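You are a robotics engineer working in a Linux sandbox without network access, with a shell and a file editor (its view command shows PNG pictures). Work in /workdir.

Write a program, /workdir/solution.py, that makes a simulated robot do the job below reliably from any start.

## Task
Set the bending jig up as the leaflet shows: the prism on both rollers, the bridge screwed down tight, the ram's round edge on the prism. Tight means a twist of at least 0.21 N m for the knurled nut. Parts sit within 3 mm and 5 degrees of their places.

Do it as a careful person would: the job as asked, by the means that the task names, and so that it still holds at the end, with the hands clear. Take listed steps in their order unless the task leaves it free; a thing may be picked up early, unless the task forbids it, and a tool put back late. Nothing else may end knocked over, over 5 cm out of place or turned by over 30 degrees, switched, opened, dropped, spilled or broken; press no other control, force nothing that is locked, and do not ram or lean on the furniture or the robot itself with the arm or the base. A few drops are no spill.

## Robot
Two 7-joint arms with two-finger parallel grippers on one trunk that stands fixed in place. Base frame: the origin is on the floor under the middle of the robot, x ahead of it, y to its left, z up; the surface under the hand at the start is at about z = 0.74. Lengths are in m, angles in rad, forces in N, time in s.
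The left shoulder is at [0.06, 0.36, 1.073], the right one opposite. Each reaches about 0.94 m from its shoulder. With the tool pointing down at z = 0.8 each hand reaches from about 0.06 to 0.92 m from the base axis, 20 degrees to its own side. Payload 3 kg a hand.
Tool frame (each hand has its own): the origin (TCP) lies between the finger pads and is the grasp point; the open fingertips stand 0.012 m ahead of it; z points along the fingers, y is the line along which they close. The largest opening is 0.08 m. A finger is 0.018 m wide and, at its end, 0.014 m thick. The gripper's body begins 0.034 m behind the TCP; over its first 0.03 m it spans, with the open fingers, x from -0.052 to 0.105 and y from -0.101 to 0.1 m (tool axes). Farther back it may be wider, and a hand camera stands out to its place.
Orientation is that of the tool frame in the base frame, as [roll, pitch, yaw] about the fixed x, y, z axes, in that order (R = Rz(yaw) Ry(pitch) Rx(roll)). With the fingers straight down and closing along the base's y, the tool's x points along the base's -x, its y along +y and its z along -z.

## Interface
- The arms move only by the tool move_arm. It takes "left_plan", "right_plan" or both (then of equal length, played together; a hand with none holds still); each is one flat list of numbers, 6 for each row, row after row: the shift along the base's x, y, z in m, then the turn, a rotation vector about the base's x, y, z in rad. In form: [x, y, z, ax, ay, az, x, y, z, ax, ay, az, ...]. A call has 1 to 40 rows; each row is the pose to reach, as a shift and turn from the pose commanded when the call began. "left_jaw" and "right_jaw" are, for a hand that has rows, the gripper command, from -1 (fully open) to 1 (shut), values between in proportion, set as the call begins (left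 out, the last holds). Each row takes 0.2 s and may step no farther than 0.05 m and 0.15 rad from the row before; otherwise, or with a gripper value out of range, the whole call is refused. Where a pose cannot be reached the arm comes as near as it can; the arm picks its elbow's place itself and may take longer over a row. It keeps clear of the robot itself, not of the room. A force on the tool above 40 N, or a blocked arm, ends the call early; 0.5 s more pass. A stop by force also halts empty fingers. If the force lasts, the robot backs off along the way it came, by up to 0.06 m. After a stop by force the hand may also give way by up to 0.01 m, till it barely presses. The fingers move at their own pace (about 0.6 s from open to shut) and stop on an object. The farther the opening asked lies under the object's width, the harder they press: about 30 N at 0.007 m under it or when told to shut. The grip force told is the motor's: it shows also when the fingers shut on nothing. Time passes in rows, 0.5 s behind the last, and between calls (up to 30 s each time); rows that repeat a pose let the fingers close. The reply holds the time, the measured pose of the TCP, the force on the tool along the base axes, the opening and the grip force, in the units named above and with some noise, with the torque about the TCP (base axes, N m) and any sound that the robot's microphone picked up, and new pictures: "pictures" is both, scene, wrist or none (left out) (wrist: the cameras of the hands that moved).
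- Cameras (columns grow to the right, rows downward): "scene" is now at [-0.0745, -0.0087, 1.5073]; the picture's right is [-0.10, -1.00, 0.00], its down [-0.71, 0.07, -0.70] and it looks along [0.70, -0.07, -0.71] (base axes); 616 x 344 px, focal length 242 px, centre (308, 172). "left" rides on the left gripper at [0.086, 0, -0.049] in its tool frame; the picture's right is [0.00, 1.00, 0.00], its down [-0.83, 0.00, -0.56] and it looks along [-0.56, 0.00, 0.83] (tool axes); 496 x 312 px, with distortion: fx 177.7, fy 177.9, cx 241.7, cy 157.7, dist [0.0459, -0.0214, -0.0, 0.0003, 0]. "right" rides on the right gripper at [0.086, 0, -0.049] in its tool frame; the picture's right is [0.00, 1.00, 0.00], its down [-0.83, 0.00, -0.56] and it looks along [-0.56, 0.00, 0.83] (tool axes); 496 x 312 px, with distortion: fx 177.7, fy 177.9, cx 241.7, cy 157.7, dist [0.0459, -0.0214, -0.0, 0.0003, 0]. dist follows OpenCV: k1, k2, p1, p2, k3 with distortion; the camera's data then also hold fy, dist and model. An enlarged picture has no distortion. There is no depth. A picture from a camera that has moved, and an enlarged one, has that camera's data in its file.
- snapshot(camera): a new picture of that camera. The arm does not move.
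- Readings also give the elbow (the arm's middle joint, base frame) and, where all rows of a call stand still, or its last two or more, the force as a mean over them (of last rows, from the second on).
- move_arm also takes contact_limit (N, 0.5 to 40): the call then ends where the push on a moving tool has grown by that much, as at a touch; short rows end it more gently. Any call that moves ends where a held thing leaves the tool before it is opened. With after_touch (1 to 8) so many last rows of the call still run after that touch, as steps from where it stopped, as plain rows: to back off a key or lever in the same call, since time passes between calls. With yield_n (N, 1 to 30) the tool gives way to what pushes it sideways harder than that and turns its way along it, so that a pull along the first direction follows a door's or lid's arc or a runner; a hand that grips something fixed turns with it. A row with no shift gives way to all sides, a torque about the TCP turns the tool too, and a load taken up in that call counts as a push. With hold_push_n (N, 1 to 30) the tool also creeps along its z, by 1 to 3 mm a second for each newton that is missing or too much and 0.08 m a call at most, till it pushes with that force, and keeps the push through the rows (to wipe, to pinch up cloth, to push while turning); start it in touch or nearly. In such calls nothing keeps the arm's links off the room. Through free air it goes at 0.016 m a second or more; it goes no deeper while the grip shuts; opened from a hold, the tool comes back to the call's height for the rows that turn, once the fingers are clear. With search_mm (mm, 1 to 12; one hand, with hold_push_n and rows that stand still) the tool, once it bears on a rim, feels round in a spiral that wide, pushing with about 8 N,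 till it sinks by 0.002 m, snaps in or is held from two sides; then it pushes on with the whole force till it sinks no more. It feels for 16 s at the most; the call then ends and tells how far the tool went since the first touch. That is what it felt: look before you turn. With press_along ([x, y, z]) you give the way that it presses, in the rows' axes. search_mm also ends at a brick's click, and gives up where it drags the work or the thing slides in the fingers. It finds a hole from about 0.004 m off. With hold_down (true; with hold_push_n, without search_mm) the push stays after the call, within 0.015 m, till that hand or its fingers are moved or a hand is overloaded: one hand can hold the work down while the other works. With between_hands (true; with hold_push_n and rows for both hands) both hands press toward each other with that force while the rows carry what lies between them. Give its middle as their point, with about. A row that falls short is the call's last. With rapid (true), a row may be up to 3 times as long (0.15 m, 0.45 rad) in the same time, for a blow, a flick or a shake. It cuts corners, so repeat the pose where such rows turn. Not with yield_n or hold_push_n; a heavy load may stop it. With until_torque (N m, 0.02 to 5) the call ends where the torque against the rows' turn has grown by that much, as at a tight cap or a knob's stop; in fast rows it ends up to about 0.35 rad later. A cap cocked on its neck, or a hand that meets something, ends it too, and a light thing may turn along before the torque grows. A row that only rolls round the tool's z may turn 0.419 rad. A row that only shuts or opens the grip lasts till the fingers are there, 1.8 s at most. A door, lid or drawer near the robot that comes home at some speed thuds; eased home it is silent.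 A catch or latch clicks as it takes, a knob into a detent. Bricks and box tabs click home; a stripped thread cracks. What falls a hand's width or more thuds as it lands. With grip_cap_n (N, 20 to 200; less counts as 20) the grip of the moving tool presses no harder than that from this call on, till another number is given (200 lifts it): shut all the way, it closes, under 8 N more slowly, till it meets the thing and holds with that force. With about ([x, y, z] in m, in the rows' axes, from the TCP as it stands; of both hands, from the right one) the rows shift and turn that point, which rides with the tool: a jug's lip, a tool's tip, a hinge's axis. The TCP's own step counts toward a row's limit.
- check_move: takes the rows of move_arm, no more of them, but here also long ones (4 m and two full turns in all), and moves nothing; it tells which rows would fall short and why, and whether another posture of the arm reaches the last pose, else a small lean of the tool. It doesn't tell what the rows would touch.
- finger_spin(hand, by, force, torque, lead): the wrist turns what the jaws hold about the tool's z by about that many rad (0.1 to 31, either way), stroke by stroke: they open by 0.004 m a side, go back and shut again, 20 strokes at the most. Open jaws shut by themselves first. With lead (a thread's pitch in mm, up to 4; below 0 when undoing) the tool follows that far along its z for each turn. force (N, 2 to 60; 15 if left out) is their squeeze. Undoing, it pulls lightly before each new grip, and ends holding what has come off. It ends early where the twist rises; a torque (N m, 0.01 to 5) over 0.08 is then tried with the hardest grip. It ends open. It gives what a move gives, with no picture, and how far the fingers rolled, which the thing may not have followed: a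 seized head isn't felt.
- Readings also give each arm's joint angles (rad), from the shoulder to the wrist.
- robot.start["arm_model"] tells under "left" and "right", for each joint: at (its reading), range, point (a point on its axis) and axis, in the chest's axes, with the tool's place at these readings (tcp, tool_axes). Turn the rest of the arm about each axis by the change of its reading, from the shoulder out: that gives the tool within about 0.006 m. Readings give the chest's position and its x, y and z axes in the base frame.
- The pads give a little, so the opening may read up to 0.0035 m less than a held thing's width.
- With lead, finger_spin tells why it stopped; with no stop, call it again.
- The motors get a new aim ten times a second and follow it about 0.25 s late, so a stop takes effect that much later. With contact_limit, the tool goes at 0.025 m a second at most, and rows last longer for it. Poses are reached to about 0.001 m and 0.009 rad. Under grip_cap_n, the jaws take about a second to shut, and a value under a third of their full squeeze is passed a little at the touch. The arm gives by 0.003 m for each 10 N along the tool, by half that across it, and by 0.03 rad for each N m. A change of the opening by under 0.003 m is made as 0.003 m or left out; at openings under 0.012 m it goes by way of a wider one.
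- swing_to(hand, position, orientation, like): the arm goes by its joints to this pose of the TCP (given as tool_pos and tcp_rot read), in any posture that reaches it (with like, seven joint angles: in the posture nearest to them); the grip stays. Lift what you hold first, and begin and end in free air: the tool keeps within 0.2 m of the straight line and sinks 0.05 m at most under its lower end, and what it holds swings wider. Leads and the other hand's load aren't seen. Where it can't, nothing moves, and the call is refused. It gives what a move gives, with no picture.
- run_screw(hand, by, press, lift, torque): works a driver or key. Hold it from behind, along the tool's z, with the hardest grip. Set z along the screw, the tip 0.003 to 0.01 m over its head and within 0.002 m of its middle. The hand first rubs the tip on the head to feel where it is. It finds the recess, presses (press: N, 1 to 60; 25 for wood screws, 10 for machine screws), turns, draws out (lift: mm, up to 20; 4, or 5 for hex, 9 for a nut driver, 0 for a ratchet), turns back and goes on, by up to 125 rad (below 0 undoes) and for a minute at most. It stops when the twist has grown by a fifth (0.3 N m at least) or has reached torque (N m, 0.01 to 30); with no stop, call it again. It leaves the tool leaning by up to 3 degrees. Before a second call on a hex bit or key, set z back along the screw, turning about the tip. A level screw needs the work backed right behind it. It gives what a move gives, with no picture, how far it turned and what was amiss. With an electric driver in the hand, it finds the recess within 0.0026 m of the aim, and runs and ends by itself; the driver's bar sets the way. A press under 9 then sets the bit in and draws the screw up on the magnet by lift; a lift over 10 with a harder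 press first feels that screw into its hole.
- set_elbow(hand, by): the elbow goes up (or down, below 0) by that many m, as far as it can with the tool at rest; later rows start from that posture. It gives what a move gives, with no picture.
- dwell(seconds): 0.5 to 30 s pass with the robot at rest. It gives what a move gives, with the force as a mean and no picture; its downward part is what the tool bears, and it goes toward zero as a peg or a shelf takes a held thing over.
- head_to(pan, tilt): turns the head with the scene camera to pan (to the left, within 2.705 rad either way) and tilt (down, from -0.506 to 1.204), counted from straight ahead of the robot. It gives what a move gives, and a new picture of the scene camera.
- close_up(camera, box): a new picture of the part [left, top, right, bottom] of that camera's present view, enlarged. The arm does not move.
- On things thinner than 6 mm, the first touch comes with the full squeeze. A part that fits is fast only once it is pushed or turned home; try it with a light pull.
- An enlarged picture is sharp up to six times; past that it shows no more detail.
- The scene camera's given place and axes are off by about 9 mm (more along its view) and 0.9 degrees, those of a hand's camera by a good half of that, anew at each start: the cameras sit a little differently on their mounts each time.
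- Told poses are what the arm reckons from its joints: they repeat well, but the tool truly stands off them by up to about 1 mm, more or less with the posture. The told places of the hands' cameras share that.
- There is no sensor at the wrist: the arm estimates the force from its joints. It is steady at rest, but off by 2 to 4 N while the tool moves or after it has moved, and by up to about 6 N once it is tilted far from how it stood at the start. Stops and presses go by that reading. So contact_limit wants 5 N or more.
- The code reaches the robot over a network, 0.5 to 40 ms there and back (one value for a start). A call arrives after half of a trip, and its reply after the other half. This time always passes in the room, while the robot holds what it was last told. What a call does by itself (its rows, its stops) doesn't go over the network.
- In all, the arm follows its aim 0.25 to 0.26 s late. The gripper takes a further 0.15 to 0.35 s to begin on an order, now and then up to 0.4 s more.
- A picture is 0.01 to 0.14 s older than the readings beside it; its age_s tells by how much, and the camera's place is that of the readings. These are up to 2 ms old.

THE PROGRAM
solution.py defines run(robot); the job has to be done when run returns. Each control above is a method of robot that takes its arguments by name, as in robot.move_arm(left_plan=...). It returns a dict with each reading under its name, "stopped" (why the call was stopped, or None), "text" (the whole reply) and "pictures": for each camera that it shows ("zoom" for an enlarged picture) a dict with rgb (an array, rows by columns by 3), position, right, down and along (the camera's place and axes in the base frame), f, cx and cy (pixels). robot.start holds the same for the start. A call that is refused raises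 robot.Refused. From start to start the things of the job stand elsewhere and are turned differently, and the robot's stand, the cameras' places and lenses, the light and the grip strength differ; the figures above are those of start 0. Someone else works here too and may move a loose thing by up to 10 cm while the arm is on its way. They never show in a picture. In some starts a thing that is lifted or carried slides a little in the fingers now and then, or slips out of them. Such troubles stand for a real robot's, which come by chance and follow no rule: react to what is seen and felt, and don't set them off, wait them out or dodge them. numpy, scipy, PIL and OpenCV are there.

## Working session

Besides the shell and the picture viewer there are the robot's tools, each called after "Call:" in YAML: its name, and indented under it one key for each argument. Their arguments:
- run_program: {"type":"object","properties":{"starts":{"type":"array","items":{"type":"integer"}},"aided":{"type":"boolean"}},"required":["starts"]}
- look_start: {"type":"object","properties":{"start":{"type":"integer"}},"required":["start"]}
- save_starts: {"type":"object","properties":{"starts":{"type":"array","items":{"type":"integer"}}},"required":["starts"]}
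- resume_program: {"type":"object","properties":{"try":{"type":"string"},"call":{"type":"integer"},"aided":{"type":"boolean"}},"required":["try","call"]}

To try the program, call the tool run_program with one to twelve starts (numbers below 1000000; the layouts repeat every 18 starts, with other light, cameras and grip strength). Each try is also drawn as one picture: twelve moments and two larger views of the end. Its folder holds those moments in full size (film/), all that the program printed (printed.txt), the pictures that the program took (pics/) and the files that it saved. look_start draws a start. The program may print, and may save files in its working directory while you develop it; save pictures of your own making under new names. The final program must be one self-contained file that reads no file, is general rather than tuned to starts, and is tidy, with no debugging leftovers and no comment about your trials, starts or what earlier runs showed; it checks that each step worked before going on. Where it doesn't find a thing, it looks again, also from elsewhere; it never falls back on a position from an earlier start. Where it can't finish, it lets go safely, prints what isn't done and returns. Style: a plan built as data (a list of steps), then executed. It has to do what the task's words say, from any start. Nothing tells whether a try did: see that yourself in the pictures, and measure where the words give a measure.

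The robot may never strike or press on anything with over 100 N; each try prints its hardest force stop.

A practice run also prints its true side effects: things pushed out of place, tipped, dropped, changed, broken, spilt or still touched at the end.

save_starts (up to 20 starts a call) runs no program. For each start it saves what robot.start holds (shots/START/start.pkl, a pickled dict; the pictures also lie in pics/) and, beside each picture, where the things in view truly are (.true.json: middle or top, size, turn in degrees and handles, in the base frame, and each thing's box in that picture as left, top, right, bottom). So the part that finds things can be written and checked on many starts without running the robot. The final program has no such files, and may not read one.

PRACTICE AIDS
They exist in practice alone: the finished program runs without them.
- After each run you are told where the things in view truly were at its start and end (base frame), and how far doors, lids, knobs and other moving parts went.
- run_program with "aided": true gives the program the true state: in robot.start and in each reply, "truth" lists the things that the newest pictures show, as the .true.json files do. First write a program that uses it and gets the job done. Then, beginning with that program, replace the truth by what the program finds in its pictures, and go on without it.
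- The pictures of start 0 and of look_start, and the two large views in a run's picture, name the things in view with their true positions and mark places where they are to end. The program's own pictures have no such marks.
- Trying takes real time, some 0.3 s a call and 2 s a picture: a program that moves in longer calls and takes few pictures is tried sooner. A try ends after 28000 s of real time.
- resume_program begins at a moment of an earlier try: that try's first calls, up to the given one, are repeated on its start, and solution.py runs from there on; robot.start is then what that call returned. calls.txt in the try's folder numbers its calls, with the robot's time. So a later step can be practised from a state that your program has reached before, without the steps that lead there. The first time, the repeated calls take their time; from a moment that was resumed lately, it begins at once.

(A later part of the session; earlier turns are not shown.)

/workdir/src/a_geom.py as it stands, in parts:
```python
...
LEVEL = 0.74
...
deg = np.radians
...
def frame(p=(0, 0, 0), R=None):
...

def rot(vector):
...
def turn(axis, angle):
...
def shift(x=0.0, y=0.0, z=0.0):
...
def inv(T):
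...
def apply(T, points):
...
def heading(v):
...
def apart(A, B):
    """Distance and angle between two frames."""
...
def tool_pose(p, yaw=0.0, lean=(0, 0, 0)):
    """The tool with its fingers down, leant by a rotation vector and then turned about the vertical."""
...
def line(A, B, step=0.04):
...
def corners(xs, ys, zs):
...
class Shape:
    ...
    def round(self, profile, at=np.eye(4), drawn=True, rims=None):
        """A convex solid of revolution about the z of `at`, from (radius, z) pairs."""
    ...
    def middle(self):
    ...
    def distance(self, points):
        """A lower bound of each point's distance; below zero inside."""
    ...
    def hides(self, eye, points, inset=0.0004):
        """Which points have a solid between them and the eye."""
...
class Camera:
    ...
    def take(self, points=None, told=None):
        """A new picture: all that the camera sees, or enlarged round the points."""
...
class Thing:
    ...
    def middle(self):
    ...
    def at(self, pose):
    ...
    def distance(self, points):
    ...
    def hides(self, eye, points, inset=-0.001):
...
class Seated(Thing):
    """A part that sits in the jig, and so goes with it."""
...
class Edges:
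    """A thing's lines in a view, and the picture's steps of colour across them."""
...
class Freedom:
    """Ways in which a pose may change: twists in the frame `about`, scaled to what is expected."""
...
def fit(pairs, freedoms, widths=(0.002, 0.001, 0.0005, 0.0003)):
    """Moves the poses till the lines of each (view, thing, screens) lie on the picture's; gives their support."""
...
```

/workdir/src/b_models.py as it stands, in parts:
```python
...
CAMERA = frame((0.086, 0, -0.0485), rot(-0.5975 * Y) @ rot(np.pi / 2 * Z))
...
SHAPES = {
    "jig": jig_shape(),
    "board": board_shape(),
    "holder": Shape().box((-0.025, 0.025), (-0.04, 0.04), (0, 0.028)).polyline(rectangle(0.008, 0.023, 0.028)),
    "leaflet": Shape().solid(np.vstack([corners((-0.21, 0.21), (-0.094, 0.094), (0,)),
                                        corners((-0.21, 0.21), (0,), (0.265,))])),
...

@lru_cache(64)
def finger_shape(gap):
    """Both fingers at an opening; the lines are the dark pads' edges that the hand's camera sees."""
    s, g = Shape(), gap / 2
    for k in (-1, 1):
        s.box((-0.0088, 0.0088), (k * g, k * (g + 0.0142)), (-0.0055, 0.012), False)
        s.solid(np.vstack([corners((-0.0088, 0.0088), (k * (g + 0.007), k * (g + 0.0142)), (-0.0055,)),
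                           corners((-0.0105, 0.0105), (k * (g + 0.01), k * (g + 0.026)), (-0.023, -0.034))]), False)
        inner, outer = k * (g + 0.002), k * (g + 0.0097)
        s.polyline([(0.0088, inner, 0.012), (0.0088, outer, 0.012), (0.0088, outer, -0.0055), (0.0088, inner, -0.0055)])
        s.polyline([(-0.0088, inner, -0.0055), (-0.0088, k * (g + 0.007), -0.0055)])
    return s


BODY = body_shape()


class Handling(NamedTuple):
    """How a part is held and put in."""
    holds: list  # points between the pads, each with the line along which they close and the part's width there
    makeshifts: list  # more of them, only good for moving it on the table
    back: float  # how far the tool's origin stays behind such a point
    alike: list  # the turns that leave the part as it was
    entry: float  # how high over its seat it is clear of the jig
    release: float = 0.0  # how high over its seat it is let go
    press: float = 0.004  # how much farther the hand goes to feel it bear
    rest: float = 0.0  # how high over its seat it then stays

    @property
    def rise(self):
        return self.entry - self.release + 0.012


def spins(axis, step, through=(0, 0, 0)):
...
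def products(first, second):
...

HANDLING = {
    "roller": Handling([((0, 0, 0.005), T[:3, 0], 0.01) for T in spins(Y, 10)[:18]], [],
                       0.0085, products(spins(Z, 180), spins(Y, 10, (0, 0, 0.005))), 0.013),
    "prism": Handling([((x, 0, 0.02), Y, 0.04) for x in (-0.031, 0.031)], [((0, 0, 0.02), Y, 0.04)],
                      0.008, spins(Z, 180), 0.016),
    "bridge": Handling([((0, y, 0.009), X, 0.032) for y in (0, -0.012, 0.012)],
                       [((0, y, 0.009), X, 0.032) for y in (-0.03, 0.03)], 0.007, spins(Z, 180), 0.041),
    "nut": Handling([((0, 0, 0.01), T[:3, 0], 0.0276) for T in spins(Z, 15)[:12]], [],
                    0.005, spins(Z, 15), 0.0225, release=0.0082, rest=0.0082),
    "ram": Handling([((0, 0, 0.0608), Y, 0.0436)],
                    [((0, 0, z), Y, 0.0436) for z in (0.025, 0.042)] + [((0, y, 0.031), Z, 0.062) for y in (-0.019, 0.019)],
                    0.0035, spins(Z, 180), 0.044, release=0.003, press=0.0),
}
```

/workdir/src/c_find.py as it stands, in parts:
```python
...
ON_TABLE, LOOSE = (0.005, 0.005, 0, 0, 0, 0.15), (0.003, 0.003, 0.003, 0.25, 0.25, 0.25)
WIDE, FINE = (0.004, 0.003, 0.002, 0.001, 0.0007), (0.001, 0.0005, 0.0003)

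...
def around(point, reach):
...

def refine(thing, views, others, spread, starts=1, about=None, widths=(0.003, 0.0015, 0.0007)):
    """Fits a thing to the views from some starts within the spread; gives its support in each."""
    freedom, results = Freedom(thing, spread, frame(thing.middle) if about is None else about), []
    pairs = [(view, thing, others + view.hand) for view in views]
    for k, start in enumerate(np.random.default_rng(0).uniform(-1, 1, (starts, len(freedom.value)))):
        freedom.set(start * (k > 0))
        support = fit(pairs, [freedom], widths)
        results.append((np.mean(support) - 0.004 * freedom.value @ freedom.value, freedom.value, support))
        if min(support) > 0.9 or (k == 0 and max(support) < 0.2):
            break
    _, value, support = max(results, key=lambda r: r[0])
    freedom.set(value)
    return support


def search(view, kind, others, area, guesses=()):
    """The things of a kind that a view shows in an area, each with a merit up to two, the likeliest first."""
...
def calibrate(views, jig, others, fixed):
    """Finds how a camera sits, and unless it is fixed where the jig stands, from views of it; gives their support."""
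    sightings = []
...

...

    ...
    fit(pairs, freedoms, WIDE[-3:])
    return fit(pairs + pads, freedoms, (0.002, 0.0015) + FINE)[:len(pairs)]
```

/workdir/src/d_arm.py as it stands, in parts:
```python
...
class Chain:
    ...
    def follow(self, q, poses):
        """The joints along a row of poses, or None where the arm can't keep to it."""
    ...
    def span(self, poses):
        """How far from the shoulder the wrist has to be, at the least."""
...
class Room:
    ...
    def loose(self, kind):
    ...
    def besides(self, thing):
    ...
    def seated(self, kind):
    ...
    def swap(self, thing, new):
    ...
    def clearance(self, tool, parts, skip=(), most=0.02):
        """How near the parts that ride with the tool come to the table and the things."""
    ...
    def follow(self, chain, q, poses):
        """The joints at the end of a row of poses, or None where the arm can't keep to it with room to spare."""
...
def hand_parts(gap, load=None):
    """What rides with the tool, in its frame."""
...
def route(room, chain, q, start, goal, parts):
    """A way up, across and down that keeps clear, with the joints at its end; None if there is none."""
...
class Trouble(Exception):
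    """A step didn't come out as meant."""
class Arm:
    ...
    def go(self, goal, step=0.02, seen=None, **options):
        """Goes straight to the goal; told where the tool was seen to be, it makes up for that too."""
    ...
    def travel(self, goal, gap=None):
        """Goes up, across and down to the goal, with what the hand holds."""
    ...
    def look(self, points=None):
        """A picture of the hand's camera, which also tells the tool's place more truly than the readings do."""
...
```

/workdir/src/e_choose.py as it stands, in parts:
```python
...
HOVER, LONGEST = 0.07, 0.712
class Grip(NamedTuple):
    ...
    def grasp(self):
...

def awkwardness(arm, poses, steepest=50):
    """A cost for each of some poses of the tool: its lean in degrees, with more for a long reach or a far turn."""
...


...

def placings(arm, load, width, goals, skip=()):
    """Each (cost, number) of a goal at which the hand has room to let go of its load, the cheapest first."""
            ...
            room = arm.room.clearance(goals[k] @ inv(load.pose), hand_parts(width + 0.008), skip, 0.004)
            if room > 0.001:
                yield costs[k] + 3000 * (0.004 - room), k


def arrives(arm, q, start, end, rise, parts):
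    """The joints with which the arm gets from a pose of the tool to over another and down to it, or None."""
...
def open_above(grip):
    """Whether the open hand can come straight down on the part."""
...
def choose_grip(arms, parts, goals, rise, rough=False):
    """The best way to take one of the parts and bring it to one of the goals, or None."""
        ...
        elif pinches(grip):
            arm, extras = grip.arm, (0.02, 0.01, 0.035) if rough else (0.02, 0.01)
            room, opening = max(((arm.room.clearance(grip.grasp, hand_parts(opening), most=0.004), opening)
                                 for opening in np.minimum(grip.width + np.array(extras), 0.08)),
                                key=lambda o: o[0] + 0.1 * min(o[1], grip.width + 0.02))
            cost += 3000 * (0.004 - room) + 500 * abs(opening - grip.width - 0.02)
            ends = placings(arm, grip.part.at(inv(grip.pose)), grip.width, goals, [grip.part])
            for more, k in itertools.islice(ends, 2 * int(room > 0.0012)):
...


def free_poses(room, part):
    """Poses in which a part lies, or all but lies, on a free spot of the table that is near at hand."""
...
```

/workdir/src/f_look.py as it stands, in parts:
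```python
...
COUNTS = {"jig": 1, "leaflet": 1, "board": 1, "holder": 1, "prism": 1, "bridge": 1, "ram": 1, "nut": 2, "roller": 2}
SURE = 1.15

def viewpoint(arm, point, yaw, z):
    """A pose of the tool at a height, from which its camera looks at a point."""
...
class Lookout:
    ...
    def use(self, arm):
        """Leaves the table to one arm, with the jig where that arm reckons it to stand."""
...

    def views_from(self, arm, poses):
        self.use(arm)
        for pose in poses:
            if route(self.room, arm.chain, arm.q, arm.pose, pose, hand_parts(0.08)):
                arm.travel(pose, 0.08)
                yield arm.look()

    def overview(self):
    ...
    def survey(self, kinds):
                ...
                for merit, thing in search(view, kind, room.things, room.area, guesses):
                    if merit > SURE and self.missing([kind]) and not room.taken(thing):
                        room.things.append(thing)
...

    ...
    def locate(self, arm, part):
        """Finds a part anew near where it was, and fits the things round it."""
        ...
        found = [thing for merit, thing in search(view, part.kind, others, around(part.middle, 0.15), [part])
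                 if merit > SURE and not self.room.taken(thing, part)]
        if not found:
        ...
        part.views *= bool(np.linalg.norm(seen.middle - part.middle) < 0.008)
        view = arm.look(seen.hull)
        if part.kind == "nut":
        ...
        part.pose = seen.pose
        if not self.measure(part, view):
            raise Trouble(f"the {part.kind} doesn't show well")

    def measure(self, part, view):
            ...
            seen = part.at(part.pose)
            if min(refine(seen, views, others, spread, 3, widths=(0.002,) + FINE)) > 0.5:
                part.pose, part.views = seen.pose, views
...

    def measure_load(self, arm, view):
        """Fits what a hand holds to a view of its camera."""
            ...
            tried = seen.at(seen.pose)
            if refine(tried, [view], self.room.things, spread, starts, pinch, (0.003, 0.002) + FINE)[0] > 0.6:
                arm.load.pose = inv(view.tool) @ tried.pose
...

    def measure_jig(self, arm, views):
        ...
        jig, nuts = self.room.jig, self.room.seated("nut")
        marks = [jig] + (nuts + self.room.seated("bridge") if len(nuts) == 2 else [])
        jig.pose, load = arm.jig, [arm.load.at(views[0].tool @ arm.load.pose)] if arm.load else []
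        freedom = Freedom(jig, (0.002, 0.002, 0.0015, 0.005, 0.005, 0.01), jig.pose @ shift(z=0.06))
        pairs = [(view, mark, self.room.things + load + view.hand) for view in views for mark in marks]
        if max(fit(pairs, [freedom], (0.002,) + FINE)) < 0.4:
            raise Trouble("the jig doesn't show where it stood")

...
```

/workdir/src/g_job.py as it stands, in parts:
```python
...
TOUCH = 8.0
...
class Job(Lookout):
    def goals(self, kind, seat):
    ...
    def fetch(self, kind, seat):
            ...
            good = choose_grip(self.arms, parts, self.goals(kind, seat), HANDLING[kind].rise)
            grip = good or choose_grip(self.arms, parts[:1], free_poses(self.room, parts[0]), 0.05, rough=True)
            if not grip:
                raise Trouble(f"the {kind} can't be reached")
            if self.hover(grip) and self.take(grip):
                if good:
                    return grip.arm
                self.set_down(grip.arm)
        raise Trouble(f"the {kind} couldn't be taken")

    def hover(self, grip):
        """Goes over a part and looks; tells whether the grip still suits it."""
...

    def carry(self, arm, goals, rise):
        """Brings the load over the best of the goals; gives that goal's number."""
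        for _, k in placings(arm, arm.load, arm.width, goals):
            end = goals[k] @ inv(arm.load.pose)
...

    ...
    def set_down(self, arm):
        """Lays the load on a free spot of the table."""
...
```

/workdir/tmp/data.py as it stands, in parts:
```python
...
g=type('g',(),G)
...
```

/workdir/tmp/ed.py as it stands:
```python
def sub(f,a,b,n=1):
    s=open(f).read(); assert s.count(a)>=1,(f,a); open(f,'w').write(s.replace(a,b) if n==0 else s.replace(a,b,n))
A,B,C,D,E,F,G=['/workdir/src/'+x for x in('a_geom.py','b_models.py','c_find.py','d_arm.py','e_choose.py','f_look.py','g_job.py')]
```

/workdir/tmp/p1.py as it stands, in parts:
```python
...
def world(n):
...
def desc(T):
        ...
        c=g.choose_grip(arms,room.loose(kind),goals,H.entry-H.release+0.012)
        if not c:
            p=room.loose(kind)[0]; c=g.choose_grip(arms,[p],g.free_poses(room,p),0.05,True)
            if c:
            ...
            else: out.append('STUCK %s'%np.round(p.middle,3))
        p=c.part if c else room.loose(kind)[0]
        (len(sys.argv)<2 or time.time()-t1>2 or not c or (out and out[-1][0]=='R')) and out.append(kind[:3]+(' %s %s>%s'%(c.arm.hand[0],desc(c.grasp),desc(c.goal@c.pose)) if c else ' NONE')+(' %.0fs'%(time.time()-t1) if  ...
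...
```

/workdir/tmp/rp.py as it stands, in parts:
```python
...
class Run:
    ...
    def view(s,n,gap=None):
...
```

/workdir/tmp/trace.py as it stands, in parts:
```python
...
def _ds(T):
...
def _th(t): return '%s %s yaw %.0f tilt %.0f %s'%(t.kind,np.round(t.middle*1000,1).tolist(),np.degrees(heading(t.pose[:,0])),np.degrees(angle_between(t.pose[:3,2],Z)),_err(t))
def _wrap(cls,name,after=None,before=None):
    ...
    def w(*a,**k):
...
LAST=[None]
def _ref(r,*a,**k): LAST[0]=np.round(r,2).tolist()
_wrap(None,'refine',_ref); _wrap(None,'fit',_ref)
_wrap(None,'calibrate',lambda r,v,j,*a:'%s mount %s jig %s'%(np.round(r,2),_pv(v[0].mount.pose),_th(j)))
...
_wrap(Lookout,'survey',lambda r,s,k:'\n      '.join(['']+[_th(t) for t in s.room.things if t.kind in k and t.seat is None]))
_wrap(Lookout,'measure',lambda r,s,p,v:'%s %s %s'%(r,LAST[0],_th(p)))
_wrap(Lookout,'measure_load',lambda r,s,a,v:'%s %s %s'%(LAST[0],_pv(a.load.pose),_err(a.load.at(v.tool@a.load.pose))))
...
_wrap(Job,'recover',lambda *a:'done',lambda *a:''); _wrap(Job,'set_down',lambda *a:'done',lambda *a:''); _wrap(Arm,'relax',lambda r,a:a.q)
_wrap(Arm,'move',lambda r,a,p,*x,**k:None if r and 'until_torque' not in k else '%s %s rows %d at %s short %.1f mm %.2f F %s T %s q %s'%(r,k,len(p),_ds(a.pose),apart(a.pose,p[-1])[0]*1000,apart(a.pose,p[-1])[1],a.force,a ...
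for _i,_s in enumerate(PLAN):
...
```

View /workdir/tmp/m.png

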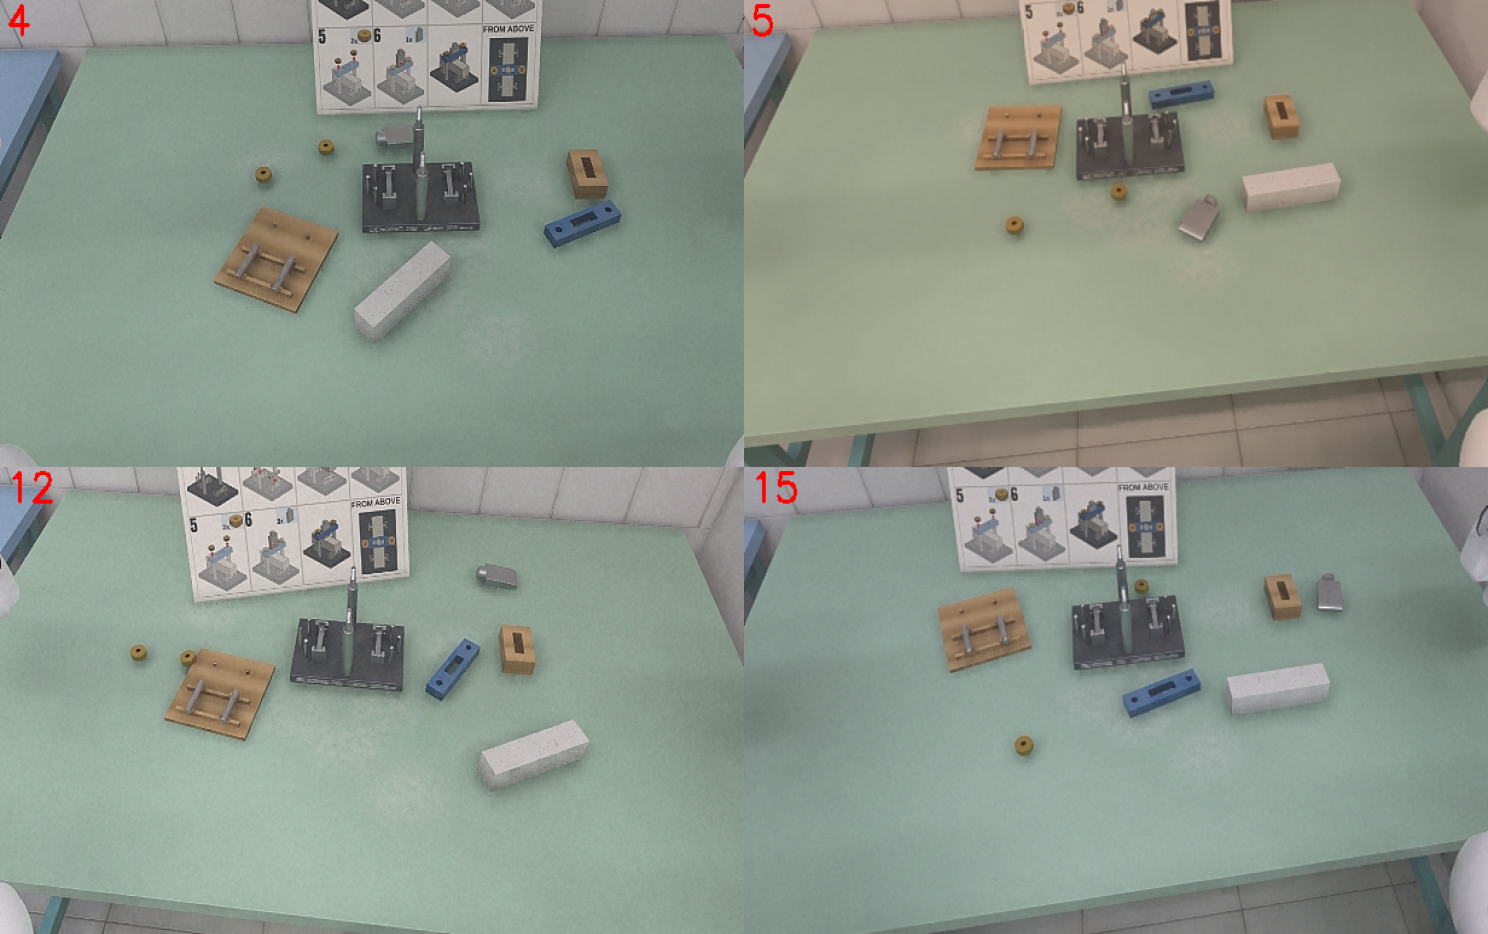

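```bash
cd /workdir/tmp; python3 - <<'EOF'
from ed import *
# ---- no skewed grips
s=open(E).read(); i=s.index("@lru_cache\ndef grip_poses"); j=s.index("def awkwardness")
s=s[:i]+'''@lru_cache
def grip_poses(kind, rough):
    """Poses of the tool in a part's frame, with their costs and the part's widths; rough ones only serve to move it."""
    handling, poses, costs, widths = HANDLING[kind], [], [], []
    sits = list(itertools.product((0, -8, 8) if rough else (0,), (0, 0.002, 0.004)))
    backs = [turn(X, deg(roll)) @ shift(z=-handling.back - more) for roll, more in sits]
    for (point, axis, width), sign in itertools.product(handling.holds + handling.makeshifts * rough, (1, -1)):
        approaches = frame(point, np.column_stack([np.cross(sign * axis, -Z), sign * axis, -Z])) @ spins(Y, 5)
        if kind == "roller":
            approaches = frame(point, np.column_stack([sign * Y, sign * axis, np.cross(Y, axis)])) @ spins(Y, 5)
        poses.append(products(approaches, backs))
        off_middle = 600 * np.linalg.norm(point - SHAPES[kind].middle)
        costs += [off_middle + abs(roll) + 3000 * more for roll, more in sits] * len(approaches)
        widths += [width] * len(poses[-1])
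    return np.vstack(poses), np.array(costs), np.array(widths)


def pinches(grip):
    """Whether both pads come down far enough beside the part to take it."""
    x, y, z = apply(inv(grip.pose), grip.part.shape.skin).T
    y = y[(np.abs(x) < 0.0075) & (z < 0.0095) & (z > -0.0055)]
    return len(y) > 0 and min(y.max(), -y.min()) > 0.44 * grip.width


'''+s[j:]
s=s.replace('''        approaches = frame(point, np.column_stack([np.cross(sign * axis, -Z), sign * axis, -Z])) @ spins(Y, 5)
        if kind == "roller":
            approaches = frame(point, np.column_stack([sign * Y, sign * axis, np.cross(Y, axis)])) @ spins(Y, 5)
''','''        z = np.cross(axis, Y) if kind == "roller" else -Z
        approaches = frame(point, np.column_stack([np.cross(sign * axis, z), sign * axis, z])) @ spins(Y, 5)
''')
s=s.replace('''            arm, extras = grip.arm, (0.02, 0.01, 0.035) if rough else (0.02, 0.01)
            room, opening = max(((arm.room.clearance(grip.grasp, hand_parts(opening), most=0.004), opening)
                                 for opening in np.minimum(grip.width + np.array(extras), 0.08)),
                                key=lambda o: o[0] + 0.1 * min(o[1], grip.width + 0.02))
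            cost += 3000 * (0.004 - room) + 500 * abs(opening - grip.width - 0.02)
''','''            arm = grip.arm
            room, opening = max(((arm.room.clearance(grip.grasp, hand_parts(opening), most=0.004), opening)
                                 for opening in grip.width + np.array([0.02, 0.01])), key=lambda o: o[0] + 0.1 * o[1])
            cost += 3000 * (0.004 - room) + 500 * (grip.width + 0.02 - opening)
''')
s=s.replace("def placings(arm, load, width, goals, skip=()):","def placings(arm, load, width, goals, skip=(), least=0.001):").replace("if room > 0.001:","if room > least:")
s+='''

def slides(arms, part):
    """Shifts along the table that bring a part, past all else, nearer and into the open; the best first."""
    room, options = arms[0].room, []

    def cramp(point):
        reach = min(np.linalg.norm((point - arm.chain.shoulder)[:2]) for arm in arms)
        tall = [thing.kind in ("jig", "leaflet") for thing in room.besides(part)]
        space = np.array([thing.distance(point[None])[0] for thing in room.besides(part)])
        return 2 * max(reach - 0.76, 0) + np.maximum(np.where(tall, 0.11, 0.06) - space, 0).sum()

    for angle in deg(np.arange(0, 360, 15)):
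        for length in np.arange(0.01, 0.2, 0.01):
            way = length * rot(angle * Z)[:, 0]
            if room.clearance(frame(way + 0.007 * Z), [part], [part], 0.006) < min(0.005, length / 8):
                break
            gain = cramp(part.middle) - cramp(part.middle + way) - 0.15 * length
            options += [(gain, way)] if gain > 0.005 and length > 0.025 else []
    return [way for _, way in sorted(options, key=lambda option: -option[0])]


def choose_slide(arms, part):
    """A way to set shut fingertips on a part's top and slide it to a better place, or None."""
    room, hand, skin, options = arms[0].room, hand_parts(0), apply(part.pose, part.shape.skin), []
    for point in apply(part.pose, HANDLING[part.kind].presses):
        top = [*point[:2], skin[np.linalg.norm((skin - point)[:, :2], axis=1) < 0.016, 2].max() + 0.002]
        poses = np.array([tool_pose(top, yaw, pitch * Y) @ shift(-0.0088 * np.sign(pitch), 0, -0.012)
                          for yaw in deg(np.arange(0, 360, 15)) for pitch in deg(np.arange(-40, 41, 5))])
        off_middle = 300 * np.linalg.norm((point - part.middle)[:2])
        options += [(cost + off_middle, arm, pose) for arm in arms for cost, pose in zip(awkwardness(arm, poses), poses)]
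    ways, starts = slides(arms, part), []
    for cost, arm, pose in sorted(options, key=lambda option: option[0]):
        grip = Grip(arm, part, inv(part.pose) @ pose, 0.0)
        if len(starts) > 8 or not np.isfinite(cost):
            break
        if room.clearance(pose, hand, [part], 0.004) > 0.003 and open_above(grip):
            q = arrives(arm, arm.q, arm.pose, pose, HOVER, hand)
            starts += [(grip, q)] * (q is not None)
    for way, (grip, q) in itertools.product(ways, starts):
        poses = line(grip.grasp, frame(way) @ grip.grasp, 0.015)
        if all(room.clearance(T, hand, [part], 0.004) > 0.003 for T in poses):
            if room.follow(grip.arm.chain, q, poses) is not None:
                return grip._replace(goal=frame(way) @ part.pose)
    return None
'''
open(E,'w').write(s)
s=open(B).read(); i=s.index("HANDLING = {")
s=s[:i]+'''HANDLING = {
    "roller": Handling(holds=[((0, 0, 0.005), T[:3, 0], 0.01) for T in spins(Y, 10)[:18]], makeshifts=[],
                       presses=[(0, 0, 0.005)], alike=products(spins(Z, 180), spins(Y, 10, (0, 0, 0.005))),
                       back=0.0085, entry=0.013),
    "prism": Handling(holds=[((x, 0, 0.02), Y, 0.04) for x in (-0.031, 0.031)], makeshifts=[((0, 0, 0.02), Y, 0.04)],
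                      presses=corners((0, -0.045, 0.045), (0,), (0.02,)), alike=spins(Z, 180),
                      back=0.008, entry=0.016),
    "bridge": Handling(holds=[((0, y, 0.009), X, 0.032) for y in (0, -0.012, 0.012)],
                       makeshifts=[((0, y, 0.009), X, 0.032) for y in (-0.03, 0.03)],
                       presses=corners((0,), (-0.034, 0.034), (0.009,)), alike=spins(Z, 180),
                       back=0.007, entry=0.041),
    "nut": Handling(holds=[((0, 0, 0.01), T[:3, 0], 0.0276) for T in spins(Z, 15)[:12]], makeshifts=[],
                    presses=[(0, 0, 0.01)], alike=spins(Z, 15),
                    back=0.005, entry=0.0225, release=0.0082, rest=0.0075),
    "ram": Handling(holds=[((0, 0, 0.0608), Y, 0.0436)], makeshifts=[((0, 0, z), Y, 0.0436) for z in (0.025, 0.042)],
                    presses=corners((0,), (0, -0.01, 0.01), (0.033,)), alike=spins(Z, 180),
                    back=0.0035, entry=0.044, release=0.0035, press=0.0),
}
'''
s=s.replace('''    back: float  # how far the tool's origin stays behind such a point
    alike: list  # the turns that leave the part as it was
''','''    presses: list  # points over which fingertips may bear on it to slide it
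    alike: list  # the turns that leave the part as it was
    back: float  # how far the tool's origin stays behind the point that is held
''')
open(B,'w').write(s)
# ---- refine with marks
sub(C,'''widths=(0.003, 0.0015, 0.0007)):
    """Fits a thing to the views from some starts within the spread; gives its support in each."""''','''widths=(0.003, 0.0015, 0.0007), marks=()):
    """Fits a thing, and marks that go with it, to the views from some starts within the spread; gives the supports."""''')
sub(C,"pairs = [(view, thing, others + view.hand) for view in views]\n    for k","pairs = [(view, mark, others + view.hand) for view in views for mark in (thing, *marks)]\n    for k")
sub(F,'''        marks = [jig] + (nuts + self.room.seated("bridge") if len(nuts) == 2 else [])
''','''        marks = nuts + self.room.seated("bridge") if len(nuts) == 2 else []
''')
sub(F,'''        freedom = Freedom(jig, (0.002, 0.002, 0.0015, 0.005, 0.005, 0.01), jig.pose @ shift(z=0.06))
        pairs = [(view, mark, self.room.things + load + view.hand) for view in views for mark in marks]
        if max(fit(pairs, [freedom], (0.002,) + FINE)) < 0.4:
''','''        spread, about = (0.0025, 0.0025, 0.0015, 0.005, 0.005, 0.01), jig.pose @ shift(z=0.06)
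        if max(refine(jig, views, self.room.things + load, spread, 8 if marks else 3, about, CLOSE, marks)) < 0.4:
''')
sub(C,"WIDE, FINE = (0.004, 0.003, 0.002, 0.001, 0.0007), (0.001, 0.0005, 0.0003)","WIDE, CLOSE = (0.004, 0.003, 0.002, 0.001, 0.0007), (0.0025, 0.0015, 0.001, 0.0005, 0.0003)")
sub(C,"(0.002, 0.0015) + FINE","CLOSE")
sub(F,"(0.003, 0.002) + FINE","CLOSE",0); sub(F,"(0.002,) + FINE","CLOSE",0)
sub(F,"SURE = 1.15",'SURE = dict.fromkeys(COUNTS, 1.15) | {"leaflet": 0.85}')
sub(F,"if merit > SURE and self.missing","if merit > SURE[kind] and self.missing")
sub(F,"if merit > SURE and not self.room","if merit > SURE[part.kind] - 0.15 and not self.room")
s=open(F).read(); i=s.index("        view = arm.look(seen.hull)"); j=s.index("    def measure_load")
s=s[:i]+'''        view = arm.look(apply(seen.pose, 1.3 * (seen.shape.hull - seen.shape.middle) + seen.shape.middle))
        closer = search(view, "nut", others, around(seen.middle, 0.03)) if part.kind == "nut" else []
        if not self.measure(part, view, [seen] + [thing for _, thing in closer[:1]]):
            raise Trouble(f"the {part.kind} doesn't show well")

    def study(self, part):
        """Looks at a part from two sides."""
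        for arm in sorted(self.arms, key=lambda arm: np.linalg.norm(arm.chain.shoulder - part.middle)):
            ahead, sides = heading(part.middle - arm.chain.shoulder), []
            for yaw, z in itertools.product(deg([-30, 30, 0, -60, 60]), (0.15, 0.19, 0.23)):
                pose = viewpoint(arm, part.middle, ahead + yaw, LEVEL + z)
                eye = (pose @ CAMERA)[:3, 3]
                hidden = np.any([thing.hides(eye, part.hull) for thing in self.room.besides(part)], axis=0)
                if yaw not in sides and hidden.mean() < 0.55 and self.goes_to(arm, pose):
                    self.locate(arm, part)
                    sides.append(yaw)
                if len(sides) == 2:
                    return

    def measure(self, part, view, guesses):
        """Fits a part to a close view and to the last ones, as it lay or else any way; tells whether it's there."""
        others = self.room.besides(part)
        for views in (part.views[-2:] + [view], [view]):
            fits = []
            for (doubt, spread, starts), guess in itertools.product(((0, STEADY, 3), (0.05, ANY_WAY, 8)), guesses):
                seen = part.at(guess.pose)
                support = refine(seen, views, others, spread, starts, widths=CLOSE)
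                fits.append((np.mean(support) - doubt, min(support), seen.pose))
                if min(support) > 0.85 or max(support) < 0.2:
                    break
            _, support, pose = max(fits, key=lambda found: found[0])
            if support > 0.5:
                part.pose, part.views = pose, views
                return True
        return False

'''+s[j:]
s=s.replace('''    def views_from(self, arm, poses):
        self.use(arm)
        for pose in poses:
            if route(self.room, arm.chain, arm.q, arm.pose, pose, hand_parts(0.08)):
                arm.travel(pose, 0.08)
                yield arm.look()
''','''    def goes_to(self, arm, pose):
        """Takes an open hand to a pose, if it has a way there."""
        way = route(self.room, arm.chain, arm.q, arm.pose, pose, hand_parts(0.08))
        if way:
            self.use(arm)
            arm.travel(pose, 0.08)
        return bool(way)

    def views_from(self, arm, poses):
        return (arm.look() for pose in poses if self.goes_to(arm, pose))
''')
s=s.replace('| {"leaflet": 0.85}\n','| {"leaflet": 0.85}\nSTEADY, ANY_WAY = (0.003, 0.003, 0.001, 0.01, 0.01, 0.08), (0.005, 0.005, 0.007, 0.25, 0.25, 0.2)\n')
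open(F,'w').write(s)
sub(G,"self.measure(part, view)","self.measure(part, view, [part])")
sub(G,'''            grip = good or choose_grip(self.arms, parts[:1], free_poses(self.room, parts[0]), 0.05, rough=True)
            if not grip:
                raise Trouble(f"the {kind} can't be reached")
            if self.hover(grip) and self.take(grip):
                if good:
                    return grip.arm
                self.set_down(grip.arm)
''','''            if not good and len(parts[0].views) < 2:
                self.study(parts[0])
                good = choose_grip(self.arms, parts, self.goals(kind, seat), HANDLING[kind].rise)
            grip = (good or choose_grip(self.arms, parts[:1], free_poses(self.room, parts[0]), 0.05, rough=True)
                    or choose_slide(self.arms, parts[0]))
            if not grip:
                raise Trouble(f"the {kind} can't be reached")
            if not self.hover(grip):
                continue
            if not grip.width:
                self.slide(grip)
            elif self.take(grip):
                if good:
                    return grip.arm
                self.set_down(grip.arm)
''')
sub(G,'''    def carry(self''','''    def slide(self, grip):
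        """Bears on a part's top with shut fingers and draws it along the table."""
        arm, part = grip.arm, grip.part
        way = frame((grip.goal - part.pose)[:3, 3] * (1, 1, 0))
        arm.go(shift(z=HOVER) @ grip.grasp)
        arm.go(shift(z=-0.008) @ grip.grasp, 0.004, contact_limit=TOUCH)
        if arm.stop and apart(arm.pose, grip.grasp)[0] < 0.008:
            arm.go(way @ arm.wanted, 0.005, hold_push_n=12, press_along=[0, 0, -1])
            part.pose, part.views = frame((arm.pose - grip.grasp)[:3, 3] * (1, 1, 0)) @ part.pose, []
        arm.go(shift(z=HOVER) @ frame(arm.pose[:3, 3], grip.grasp[:3, :3]), 0.01)
        self.locate(arm, part)

    def carry(self''')
sub(G,"placings(arm, arm.load, arm.width, goals)","placings(arm, arm.load, arm.width, goals, least=-0.002)")
T='/workdir/tmp/trace.py'
sub(T,"_wrap(Lookout,'measure',lambda r,s,p,v:'%s %s %s'%(r,LAST[0],_th(p)))","_wrap(Lookout,'measure',lambda r,s,p,v,gs:'%s %s %s'%(r,np.round([Edges(w,p,.001,s.room.besides(p)+w.hand).support() for w in (p.views if r else [v])],2).tolist(),_th(p))); _wrap(Lookout,'study',lambda *a:'done',lambda *a:''); _wrap(Job,'slide',lambda *a:'done',lambda *a:'')\n_wrap(None,'choose_slide',lambda r,*a,**k:r and '%s %s by %s'%(r.arm.hand,_ds(r.grasp),np.round((r.goal-r.part.pose)[:3,3],3)) or 'NONE')")
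sub(T,"_wrap(None,'refine',_ref); _wrap(None,'fit',_ref)","_wrap(None,'refine',_ref)")
sub(T,"None if r and 'until_torque' not in k","None if r and 'hold_push_n' not in k")
P='/workdir/tmp/p1.py'
s=open(P).read(); i=s.index("        if not c:\n"); j=s.index("        p=c.part")
s=s[:i]+'''        for _ in range(3):
            if c: break
            p=room.loose(kind)[0]; c=g.choose_grip(arms,[p],g.free_poses(room,p),0.05,True) or g.choose_slide(arms,p)
            if c:
                out.append('%s %s %s>%s %s'%('RELAY' if c.width else 'SLIDE',c.arm.hand[0],desc(c.grasp),desc(c.goal@c.pose),np.round((c.pose if c.width else c.goal-p.pose)[:3,3]*1000))); p.pose=c.goal
                c=g.choose_grip(arms,room.loose(kind),goals,H.entry-H.release+0.012)
            else: out.append('STUCK %s'%np.round(p.middle,3)); break
'''+s[j:]
open(P,'w').write(s)
EOF
OMP_NUM_THREADS=1 python3 p1.py 4 5 7 11 12 13 14 15
```

```text
4 SLIDE r -135/5>-135/5 [-40.  69.   0.] | ram l -75/9>90/75 7s
5 STUCK [ 0.88  -0.119  0.749] | bri NONE
7 RELAY r 60/0>90/1 [-7.  0. 26.] | ram r -90/1>-90/85
11 RELAY l -67/9>-45/9 [ 1.  1. 28.] | pri l -45/0>-90/0
12 STUCK [ 0.933 -0.233  0.75 ] | ram NONE
13 SLIDE r 15/0>15/0 [   0. -180.    0.] | bri r 111/30>-0/30 4s
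14 RELAY r 88/9>15/9 [-2. -1. 20.] | bri r 15/0>0/0
15 STUCK [ 0.811 -0.046  0.747] | nut NONE
```

```bash
cd /workdir/tmp; cat > t4.py <<'EOF'
from p1 import *
SE=[('roller',g.shift(.05,0,.034)),('roller',g.shift(-.05,0,.034)),('prism',g.shift(z=g.PRISM_Z)),('bridge',g.shift(z=g.BRIDGE_Z)),('nut',g.shift(0,.048,g.NUT_Z))]
for n,kind,k in ((5,'bridge',3),(12,'ram',5),(15,'nut',5),(15,'nut',0),(13,'bridge',3)):
    room,arms=world(n); J=room.jig.pose
    if J[1,0]>0: room.jig.pose=J=J@g.turn(g.Z,np.pi)
    part=max(room.loose(kind),key=lambda t:t.middle[0])
    for kk,seat in SE[:k]: room.swap([t for t in room.loose(kk) if t is not part][0],g.Seated(kk,room.jig,seat))
    print(n,'ways',np.round(g.slides(arms,part)[:4],3).tolist(),np.round(part.middle,3),[(t.kind,np.round(t.middle[:2],3).tolist()) for t in room.things if t.seat is None])
    hand=g.hand_parts(0); skin=g.apply(part.pose,part.shape.skin); res={}
    for point in g.apply(part.pose,g.HANDLING[kind].presses):
        top=[*point[:2], skin[np.linalg.norm((skin - point)[:, :2], axis=1) < 0.016, 2].max() + 0.002]
        poses=np.array([g.tool_pose(top,yaw,pitch*g.Y)@g.shift(-0.0088*np.sign(pitch),0,-0.012) for yaw in g.deg(np.arange(0,360,15)) for pitch in g.deg(np.arange(-40,41,5))])
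        for arm in arms:
            print('  minspan',arm.hand,arm.chain.span(poses).min().round(3),end='')
            for c,p in zip(g.awkwardness(arm,poses),poses):
                if not np.isfinite(c): continue
                grip=g.Grip(arm,part,g.inv(part.pose)@p,0.0)
                why='clear' if room.clearance(p,hand,[part],.004)<=.003 else 'above' if not g.open_above(grip) else 'arrives' if g.arrives(arm,arm.q,arm.pose,p,g.HOVER,hand) is None else 'OK'
                res.setdefault(why,[]).append(arm.hand[0]+desc(p))
    print(); print({k:(len(v),v[:6]) for k,v in res.items()})
EOF
OMP_NUM_THREADS=1 python3 t4.py
```

```text
5 ways [[-0.045, -0.078, 0.0], [-0.026, -0.097, 0.0], [-0.028, -0.106, 0.0], [-0.04, -0.069, 0.0]] [ 0.88  -0.119  0.749] [('jig', [0.758, -0.01]), ('leaflet', [1.048, -0.021]), ('board', [0.807, 0.19]), ('holder', [0.794, -0.3]), ('bridge', [0.88, -0.119]), ('ram', [0.589, -0.121]), ('nut', [0.606, 0.184]), ('nut', [0.654, 0.012])]
  minspan left 0.784  minspan right 0.668  minspan left 0.744  minspan right 0.678
{'clear': (74, ['r0/40', 'r0/35', 'r15/40', 'r15/35', 'r30/40', 'r30/35']), 'above': (46, ['r0/30', 'r0/25', 'r0/20', 'r15/30', 'r15/25', 'r15/20'])}
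12 ways [[-0.113, -0.113, 0.0], [-0.12, -0.12, 0.0], [-0.127, -0.127, 0.0], [-0.134, -0.134, 0.0]] [ 0.933 -0.233  0.75 ] [('jig', [0.709, 0.04]), ('leaflet', [0.96, 0.165]), ('board', [0.61, 0.246]), ('holder', [0.744, -0.25]), ('ram', [0.933, -0.233]), ('nut', [0.666, 0.316])]
  minspan left 0.868  minspan right 0.698  minspan left 0.877  minspan right 0.707  minspan left 0.86  minspan right 0.689
{'clear': (27, ['r0/40', 'r0/35', 'r15/40', 'r15/35', 'r30/40', 'r30/35']), 'above': (39, ['r0/30', 'r15/30', 'r165/35', 'r165/40', 'r180/30', 'r180/35'])}
15 ways [[-0.047, -0.174, 0.0], [-0.044, -0.164, 0.0], [-0.049, -0.184, 0.0], [-0.0, -0.18, 0.0]] [ 0.811 -0.046  0.747] [('jig', [0.708, -0.01]), ('leaflet', [0.985, 0.078]), ('board', [0.758, 0.243]), ('holder', [0.744, -0.3]), ('ram', [0.742, -0.388]), ('nut', [0.811, -0.046])]
  minspan left 0.673  minspan right 0.635
{'clear': (202, ['l0/40', 'l0/35', 'l0/30', 'l0/25', 'l0/20', 'l15/40'])}
15 ways [[-0.047, -0.174, 0.0], [-0.044, -0.164, 0.0], [-0.049, -0.184, 0.0], [-0.0, -0.18, 0.0]] [ 0.811 -0.046  0.747] [('jig', [0.708, -0.01]), ('leaflet', [0.985, 0.078]), ('board', [0.758, 0.243]), ('holder', [0.744, -0.3]), ('prism', [0.543, -0.242]), ('bridge', [0.573, -0.058]), ('ram', [0.742, -0.388]), ('nut', [0.507, 0.163]), ('nut', [0.811, -0.046]), ('roller', [0.716, 0.265]), ('roller', [0.732, 0.204])]
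  minspan left 0.673  minspan right 0.635
{'clear': (202, ['l0/40', 'l0/35', 'l0/30', 'l0/25', 'l0/20', 'l15/40'])}
13 ways [[-0.0, -0.18, 0.0], [-0.0, -0.17, 0.0], [-0.0, -0.19, 0.0], [-0.0, -0.16, 0.0]] [ 0.737 -0.138  0.749] [('jig', [0.61, -0.11]), ('leaflet', [0.901, -0.098]), ('board', [0.661, 0.161]), ('holder', [0.643, -0.4]), ('bridge', [0.737, -0.138]), ('ram', [0.452, -0.318]), ('nut', [0.521, 0.054]), ('nut', [0.688, 0.019])]
  minspan left 0.687  minspan right 0.542  minspan left 0.632  minspan right 0.539
{'clear': (825, ['l0/40', 'l0/35', 'l105/35', 'l105/40', 'l120/30', 'l120/35']), 'OK': (8, ['r0/0', 'r15/0', 'r30/0', 'r-15/0', 'r45/0', 'r135/0']), 'above': (33, ['r0/5', 'r0/10', 'r15/5', 'r15/10', 'r30/5', 'r135/10'])}
```

```bash
cd /workdir/tmp; sed -i 's/shift(-0.0088 \* np.sign(pitch)/shift(0.0088 * np.sign(pitch)/' ../src/e_choose.py; sed -i 's/g.shift(-0.0088/g.shift(0.0088/' t4.py; cat >> t4.py <<'EOF'
    if n==15:
        T=room.things; rows=[]
        for c,p in zip(g.awkwardness(arms[1],poses),poses):
            if np.isfinite(c):
                cl={}
                for t in T:
                    if t is not part:
                        room.things=[t]; v=room.clearance(p,hand,most=.01)
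                        if v<.004: cl[t.kind]=round(v*1000,1)
                room.things=T; rows.append((min(cl.values(),default=4),desc(p),np.round(p[:3,2],2).tolist(),cl))
        for r in sorted(rows,key=lambda r:-r[0])[:8]: print('   ',r)
EOF
OMP_NUM_THREADS=1 python3 t4.py | cut -c1-260
```

```text
5 ways [[-0.045, -0.078, 0.0], [-0.026, -0.097, 0.0], [-0.028, -0.106, 0.0], [-0.04, -0.069, 0.0]] [ 0.88  -0.119  0.749] [('jig', [0.758, -0.01]), ('leaflet', [1.048, -0.021]), ('board', [0.807, 0.19]), ('holder', [0.794, -0.3]), ('bridge', [0.88, -0.119]), (
  minspan left 0.794  minspan right 0.678  minspan left 0.753  minspan right 0.687
{'clear': (43, ['r0/40', 'r15/40', 'r30/40', 'r45/40', 'r60/40', 'r-30/40']), 'OK': (37, ['r0/35', 'r0/30', 'r0/25', 'r15/35', 'r15/30', 'r15/25']), 'arrives': (4, ['r-135/25', 'r-135/30', 'r-135/35', 'r-135/40'])}
12 ways [[-0.113, -0.113, 0.0], [-0.12, -0.12, 0.0], [-0.127, -0.127, 0.0], [-0.134, -0.134, 0.0]] [ 0.933 -0.233  0.75 ] [('jig', [0.709, 0.04]), ('leaflet', [0.96, 0.165]), ('board', [0.61, 0.246]), ('holder', [0.744, -0.25]), ('ram', [0.933, -0.233]), ('nut
  minspan left 0.879  minspan right 0.707  minspan left 0.887  minspan right 0.717  minspan left 0.87  minspan right 0.698
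{'clear': (8, ['r0/40', 'r15/40', 'r30/40', 'r-15/40', 'r0/40', 'r15/40']), 'OK': (13, ['r165/40', 'r180/40', 'r-165/40', 'r0/35', 'r15/35', 'r30/35']), 'arrives': (3, ['r-150/40', 'r-150/35', 'r-150/40'])}
15 ways [[-0.047, -0.174, 0.0], [-0.044, -0.164, 0.0], [-0.049, -0.184, 0.0], [-0.0, -0.18, 0.0]] [ 0.811 -0.046  0.747] [('jig', [0.708, -0.01]), ('leaflet', [0.985, 0.078]), ('board', [0.758, 0.243]), ('holder', [0.744, -0.3]), ('ram', [0.742, -0.388]), ('nu
  minspan left 0.682  minspan right 0.645
{'clear': (164, ['l0/40', 'l0/35', 'l0/30', 'l15/40', 'l15/35', 'l105/35'])}
    (np.float64(-4.6), '-165/10', [0.17, 0.04, -0.98], {'leaflet': np.float64(-3.6), 'bridge': np.float64(-4.5), 'nut': np.float64(-4.6)})
    (np.float64(-5.8), '180/10', [0.17, -0.0, -0.98], {'leaflet': np.float64(-5.8), 'bridge': np.float64(3.9), 'nut': np.float64(-2.8)})
    (np.float64(-7.0), '0/10', [0.17, 0.0, -0.98], {'prism': np.float64(-7.0), 'nut': np.float64(-2.8)})
    (np.float64(-7.6), '15/10', [0.17, 0.04, -0.98], {'jig': np.float64(3.8), 'prism': np.float64(-7.6), 'bridge': np.float64(-4.5), 'nut': np.float64(-4.6)})
    (np.float64(-8.0), '0/15', [0.26, 0.0, -0.97], {'jig': np.float64(-1.3), 'prism': np.float64(-5.6), 'bridge': np.float64(-3.7), 'nut': np.float64(-8.0), 'roller': np.float64(-0.8)})
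    (np.float64(-8.0), '180/15', [0.26, -0.0, -0.97], {'jig': np.float64(-1.3), 'bridge': np.float64(-3.7), 'nut': np.float64(-8.0)})
    (np.float64(-9.1), '165/15', [0.25, -0.07, -0.97], {'jig': np.float64(-5.4), 'bridge': np.float64(-6.5), 'nut': np.float64(-9.1)})
    (np.float64(-9.9), '150/15', [0.22, -0.13, -0.97], {'jig': np.float64(-7.4), 'bridge': np.float64(-6.9), 'nut': np.float64(-9.9)})
15 ways [[-0.047, -0.174, 0.0], [-0.044, -0.164, 0.0], [-0.049, -0.184, 0.0], [-0.0, -0.18, 0.0]] [ 0.811 -0.046  0.747] [('jig', [0.708, -0.01]), ('leaflet', [0.985, 0.078]), ('board', [0.758, 0.243]), ('holder', [0.744, -0.3]), ('prism', [0.543, -0.242]), ('
  minspan left 0.682  minspan right 0.645
{'clear': (162, ['l0/40', 'l0/35', 'l0/30', 'l15/40', 'l15/35', 'l105/35']), 'OK': (2, ['r0/10', 'r15/10'])}
    (4, '0/10', [0.17, 0.0, -0.98], {})
    (np.float64(3.8), '15/10', [0.17, 0.04, -0.98], {'jig': np.float64(3.8)})
    (np.float64(1.4), '-120/40', [0.32, 0.56, -0.77], {'leaflet': np.float64(1.4)})
    (np.float64(-0.4), '60/35', [0.29, 0.5, -0.82], {'jig': np.float64(0.9), 'leaflet': np.float64(-0.4)})
    (np.float64(-0.4), '-120/35', [0.29, 0.5, -0.82], {'jig': np.float64(0.9), 'leaflet': np.float64(-0.4)})
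    (np.float64(-0.8), '60/40', [0.32, 0.56, -0.77], {'jig': np.float64(-0.8), 'leaflet': np.float64(-0.8), 'board': np.float64(-0.8), 'holder': np.float64(-0.8), 'prism': np.float64(-0.8), 'bridge': np.float64(-0.8), 'ram': np.float64(-0.8), 'nut': np.float64
    (np.float64(-1.3), '0/15', [0.26, 0.0, -0.97], {'jig': np.float64(-1.3)})
    (np.float64(-1.3), '180/15', [0.26, -0.0, -0.97], {'jig': np.float64(-1.3)})
13 ways [[-0.0, -0.18, 0.0], [-0.0, -0.17, 0.0], [-0.0, -0.19, 0.0], [-0.0, -0.16, 0.0]] [ 0.737 -0.138  0.749] [('jig', [0.61, -0.11]), ('leaflet', [0.901, -0.098]), ('board', [0.661, 0.161]), ('holder', [0.643, -0.4]), ('bridge', [0.737, -0.138]), ('ram', [0
  minspan left 0.696  minspan right 0.55  minspan left 0.641  minspan right 0.547
{'clear': (786, ['l0/40', 'l105/40', 'l120/35', 'l120/40', 'l135/30', 'l135/35']), 'OK': (70, ['r0/10', 'r0/5', 'r0/0', 'r0/5', 'r0/10', 'r0/15']), 'arrives': (2, ['r15/20', 'r135/25'])}
```

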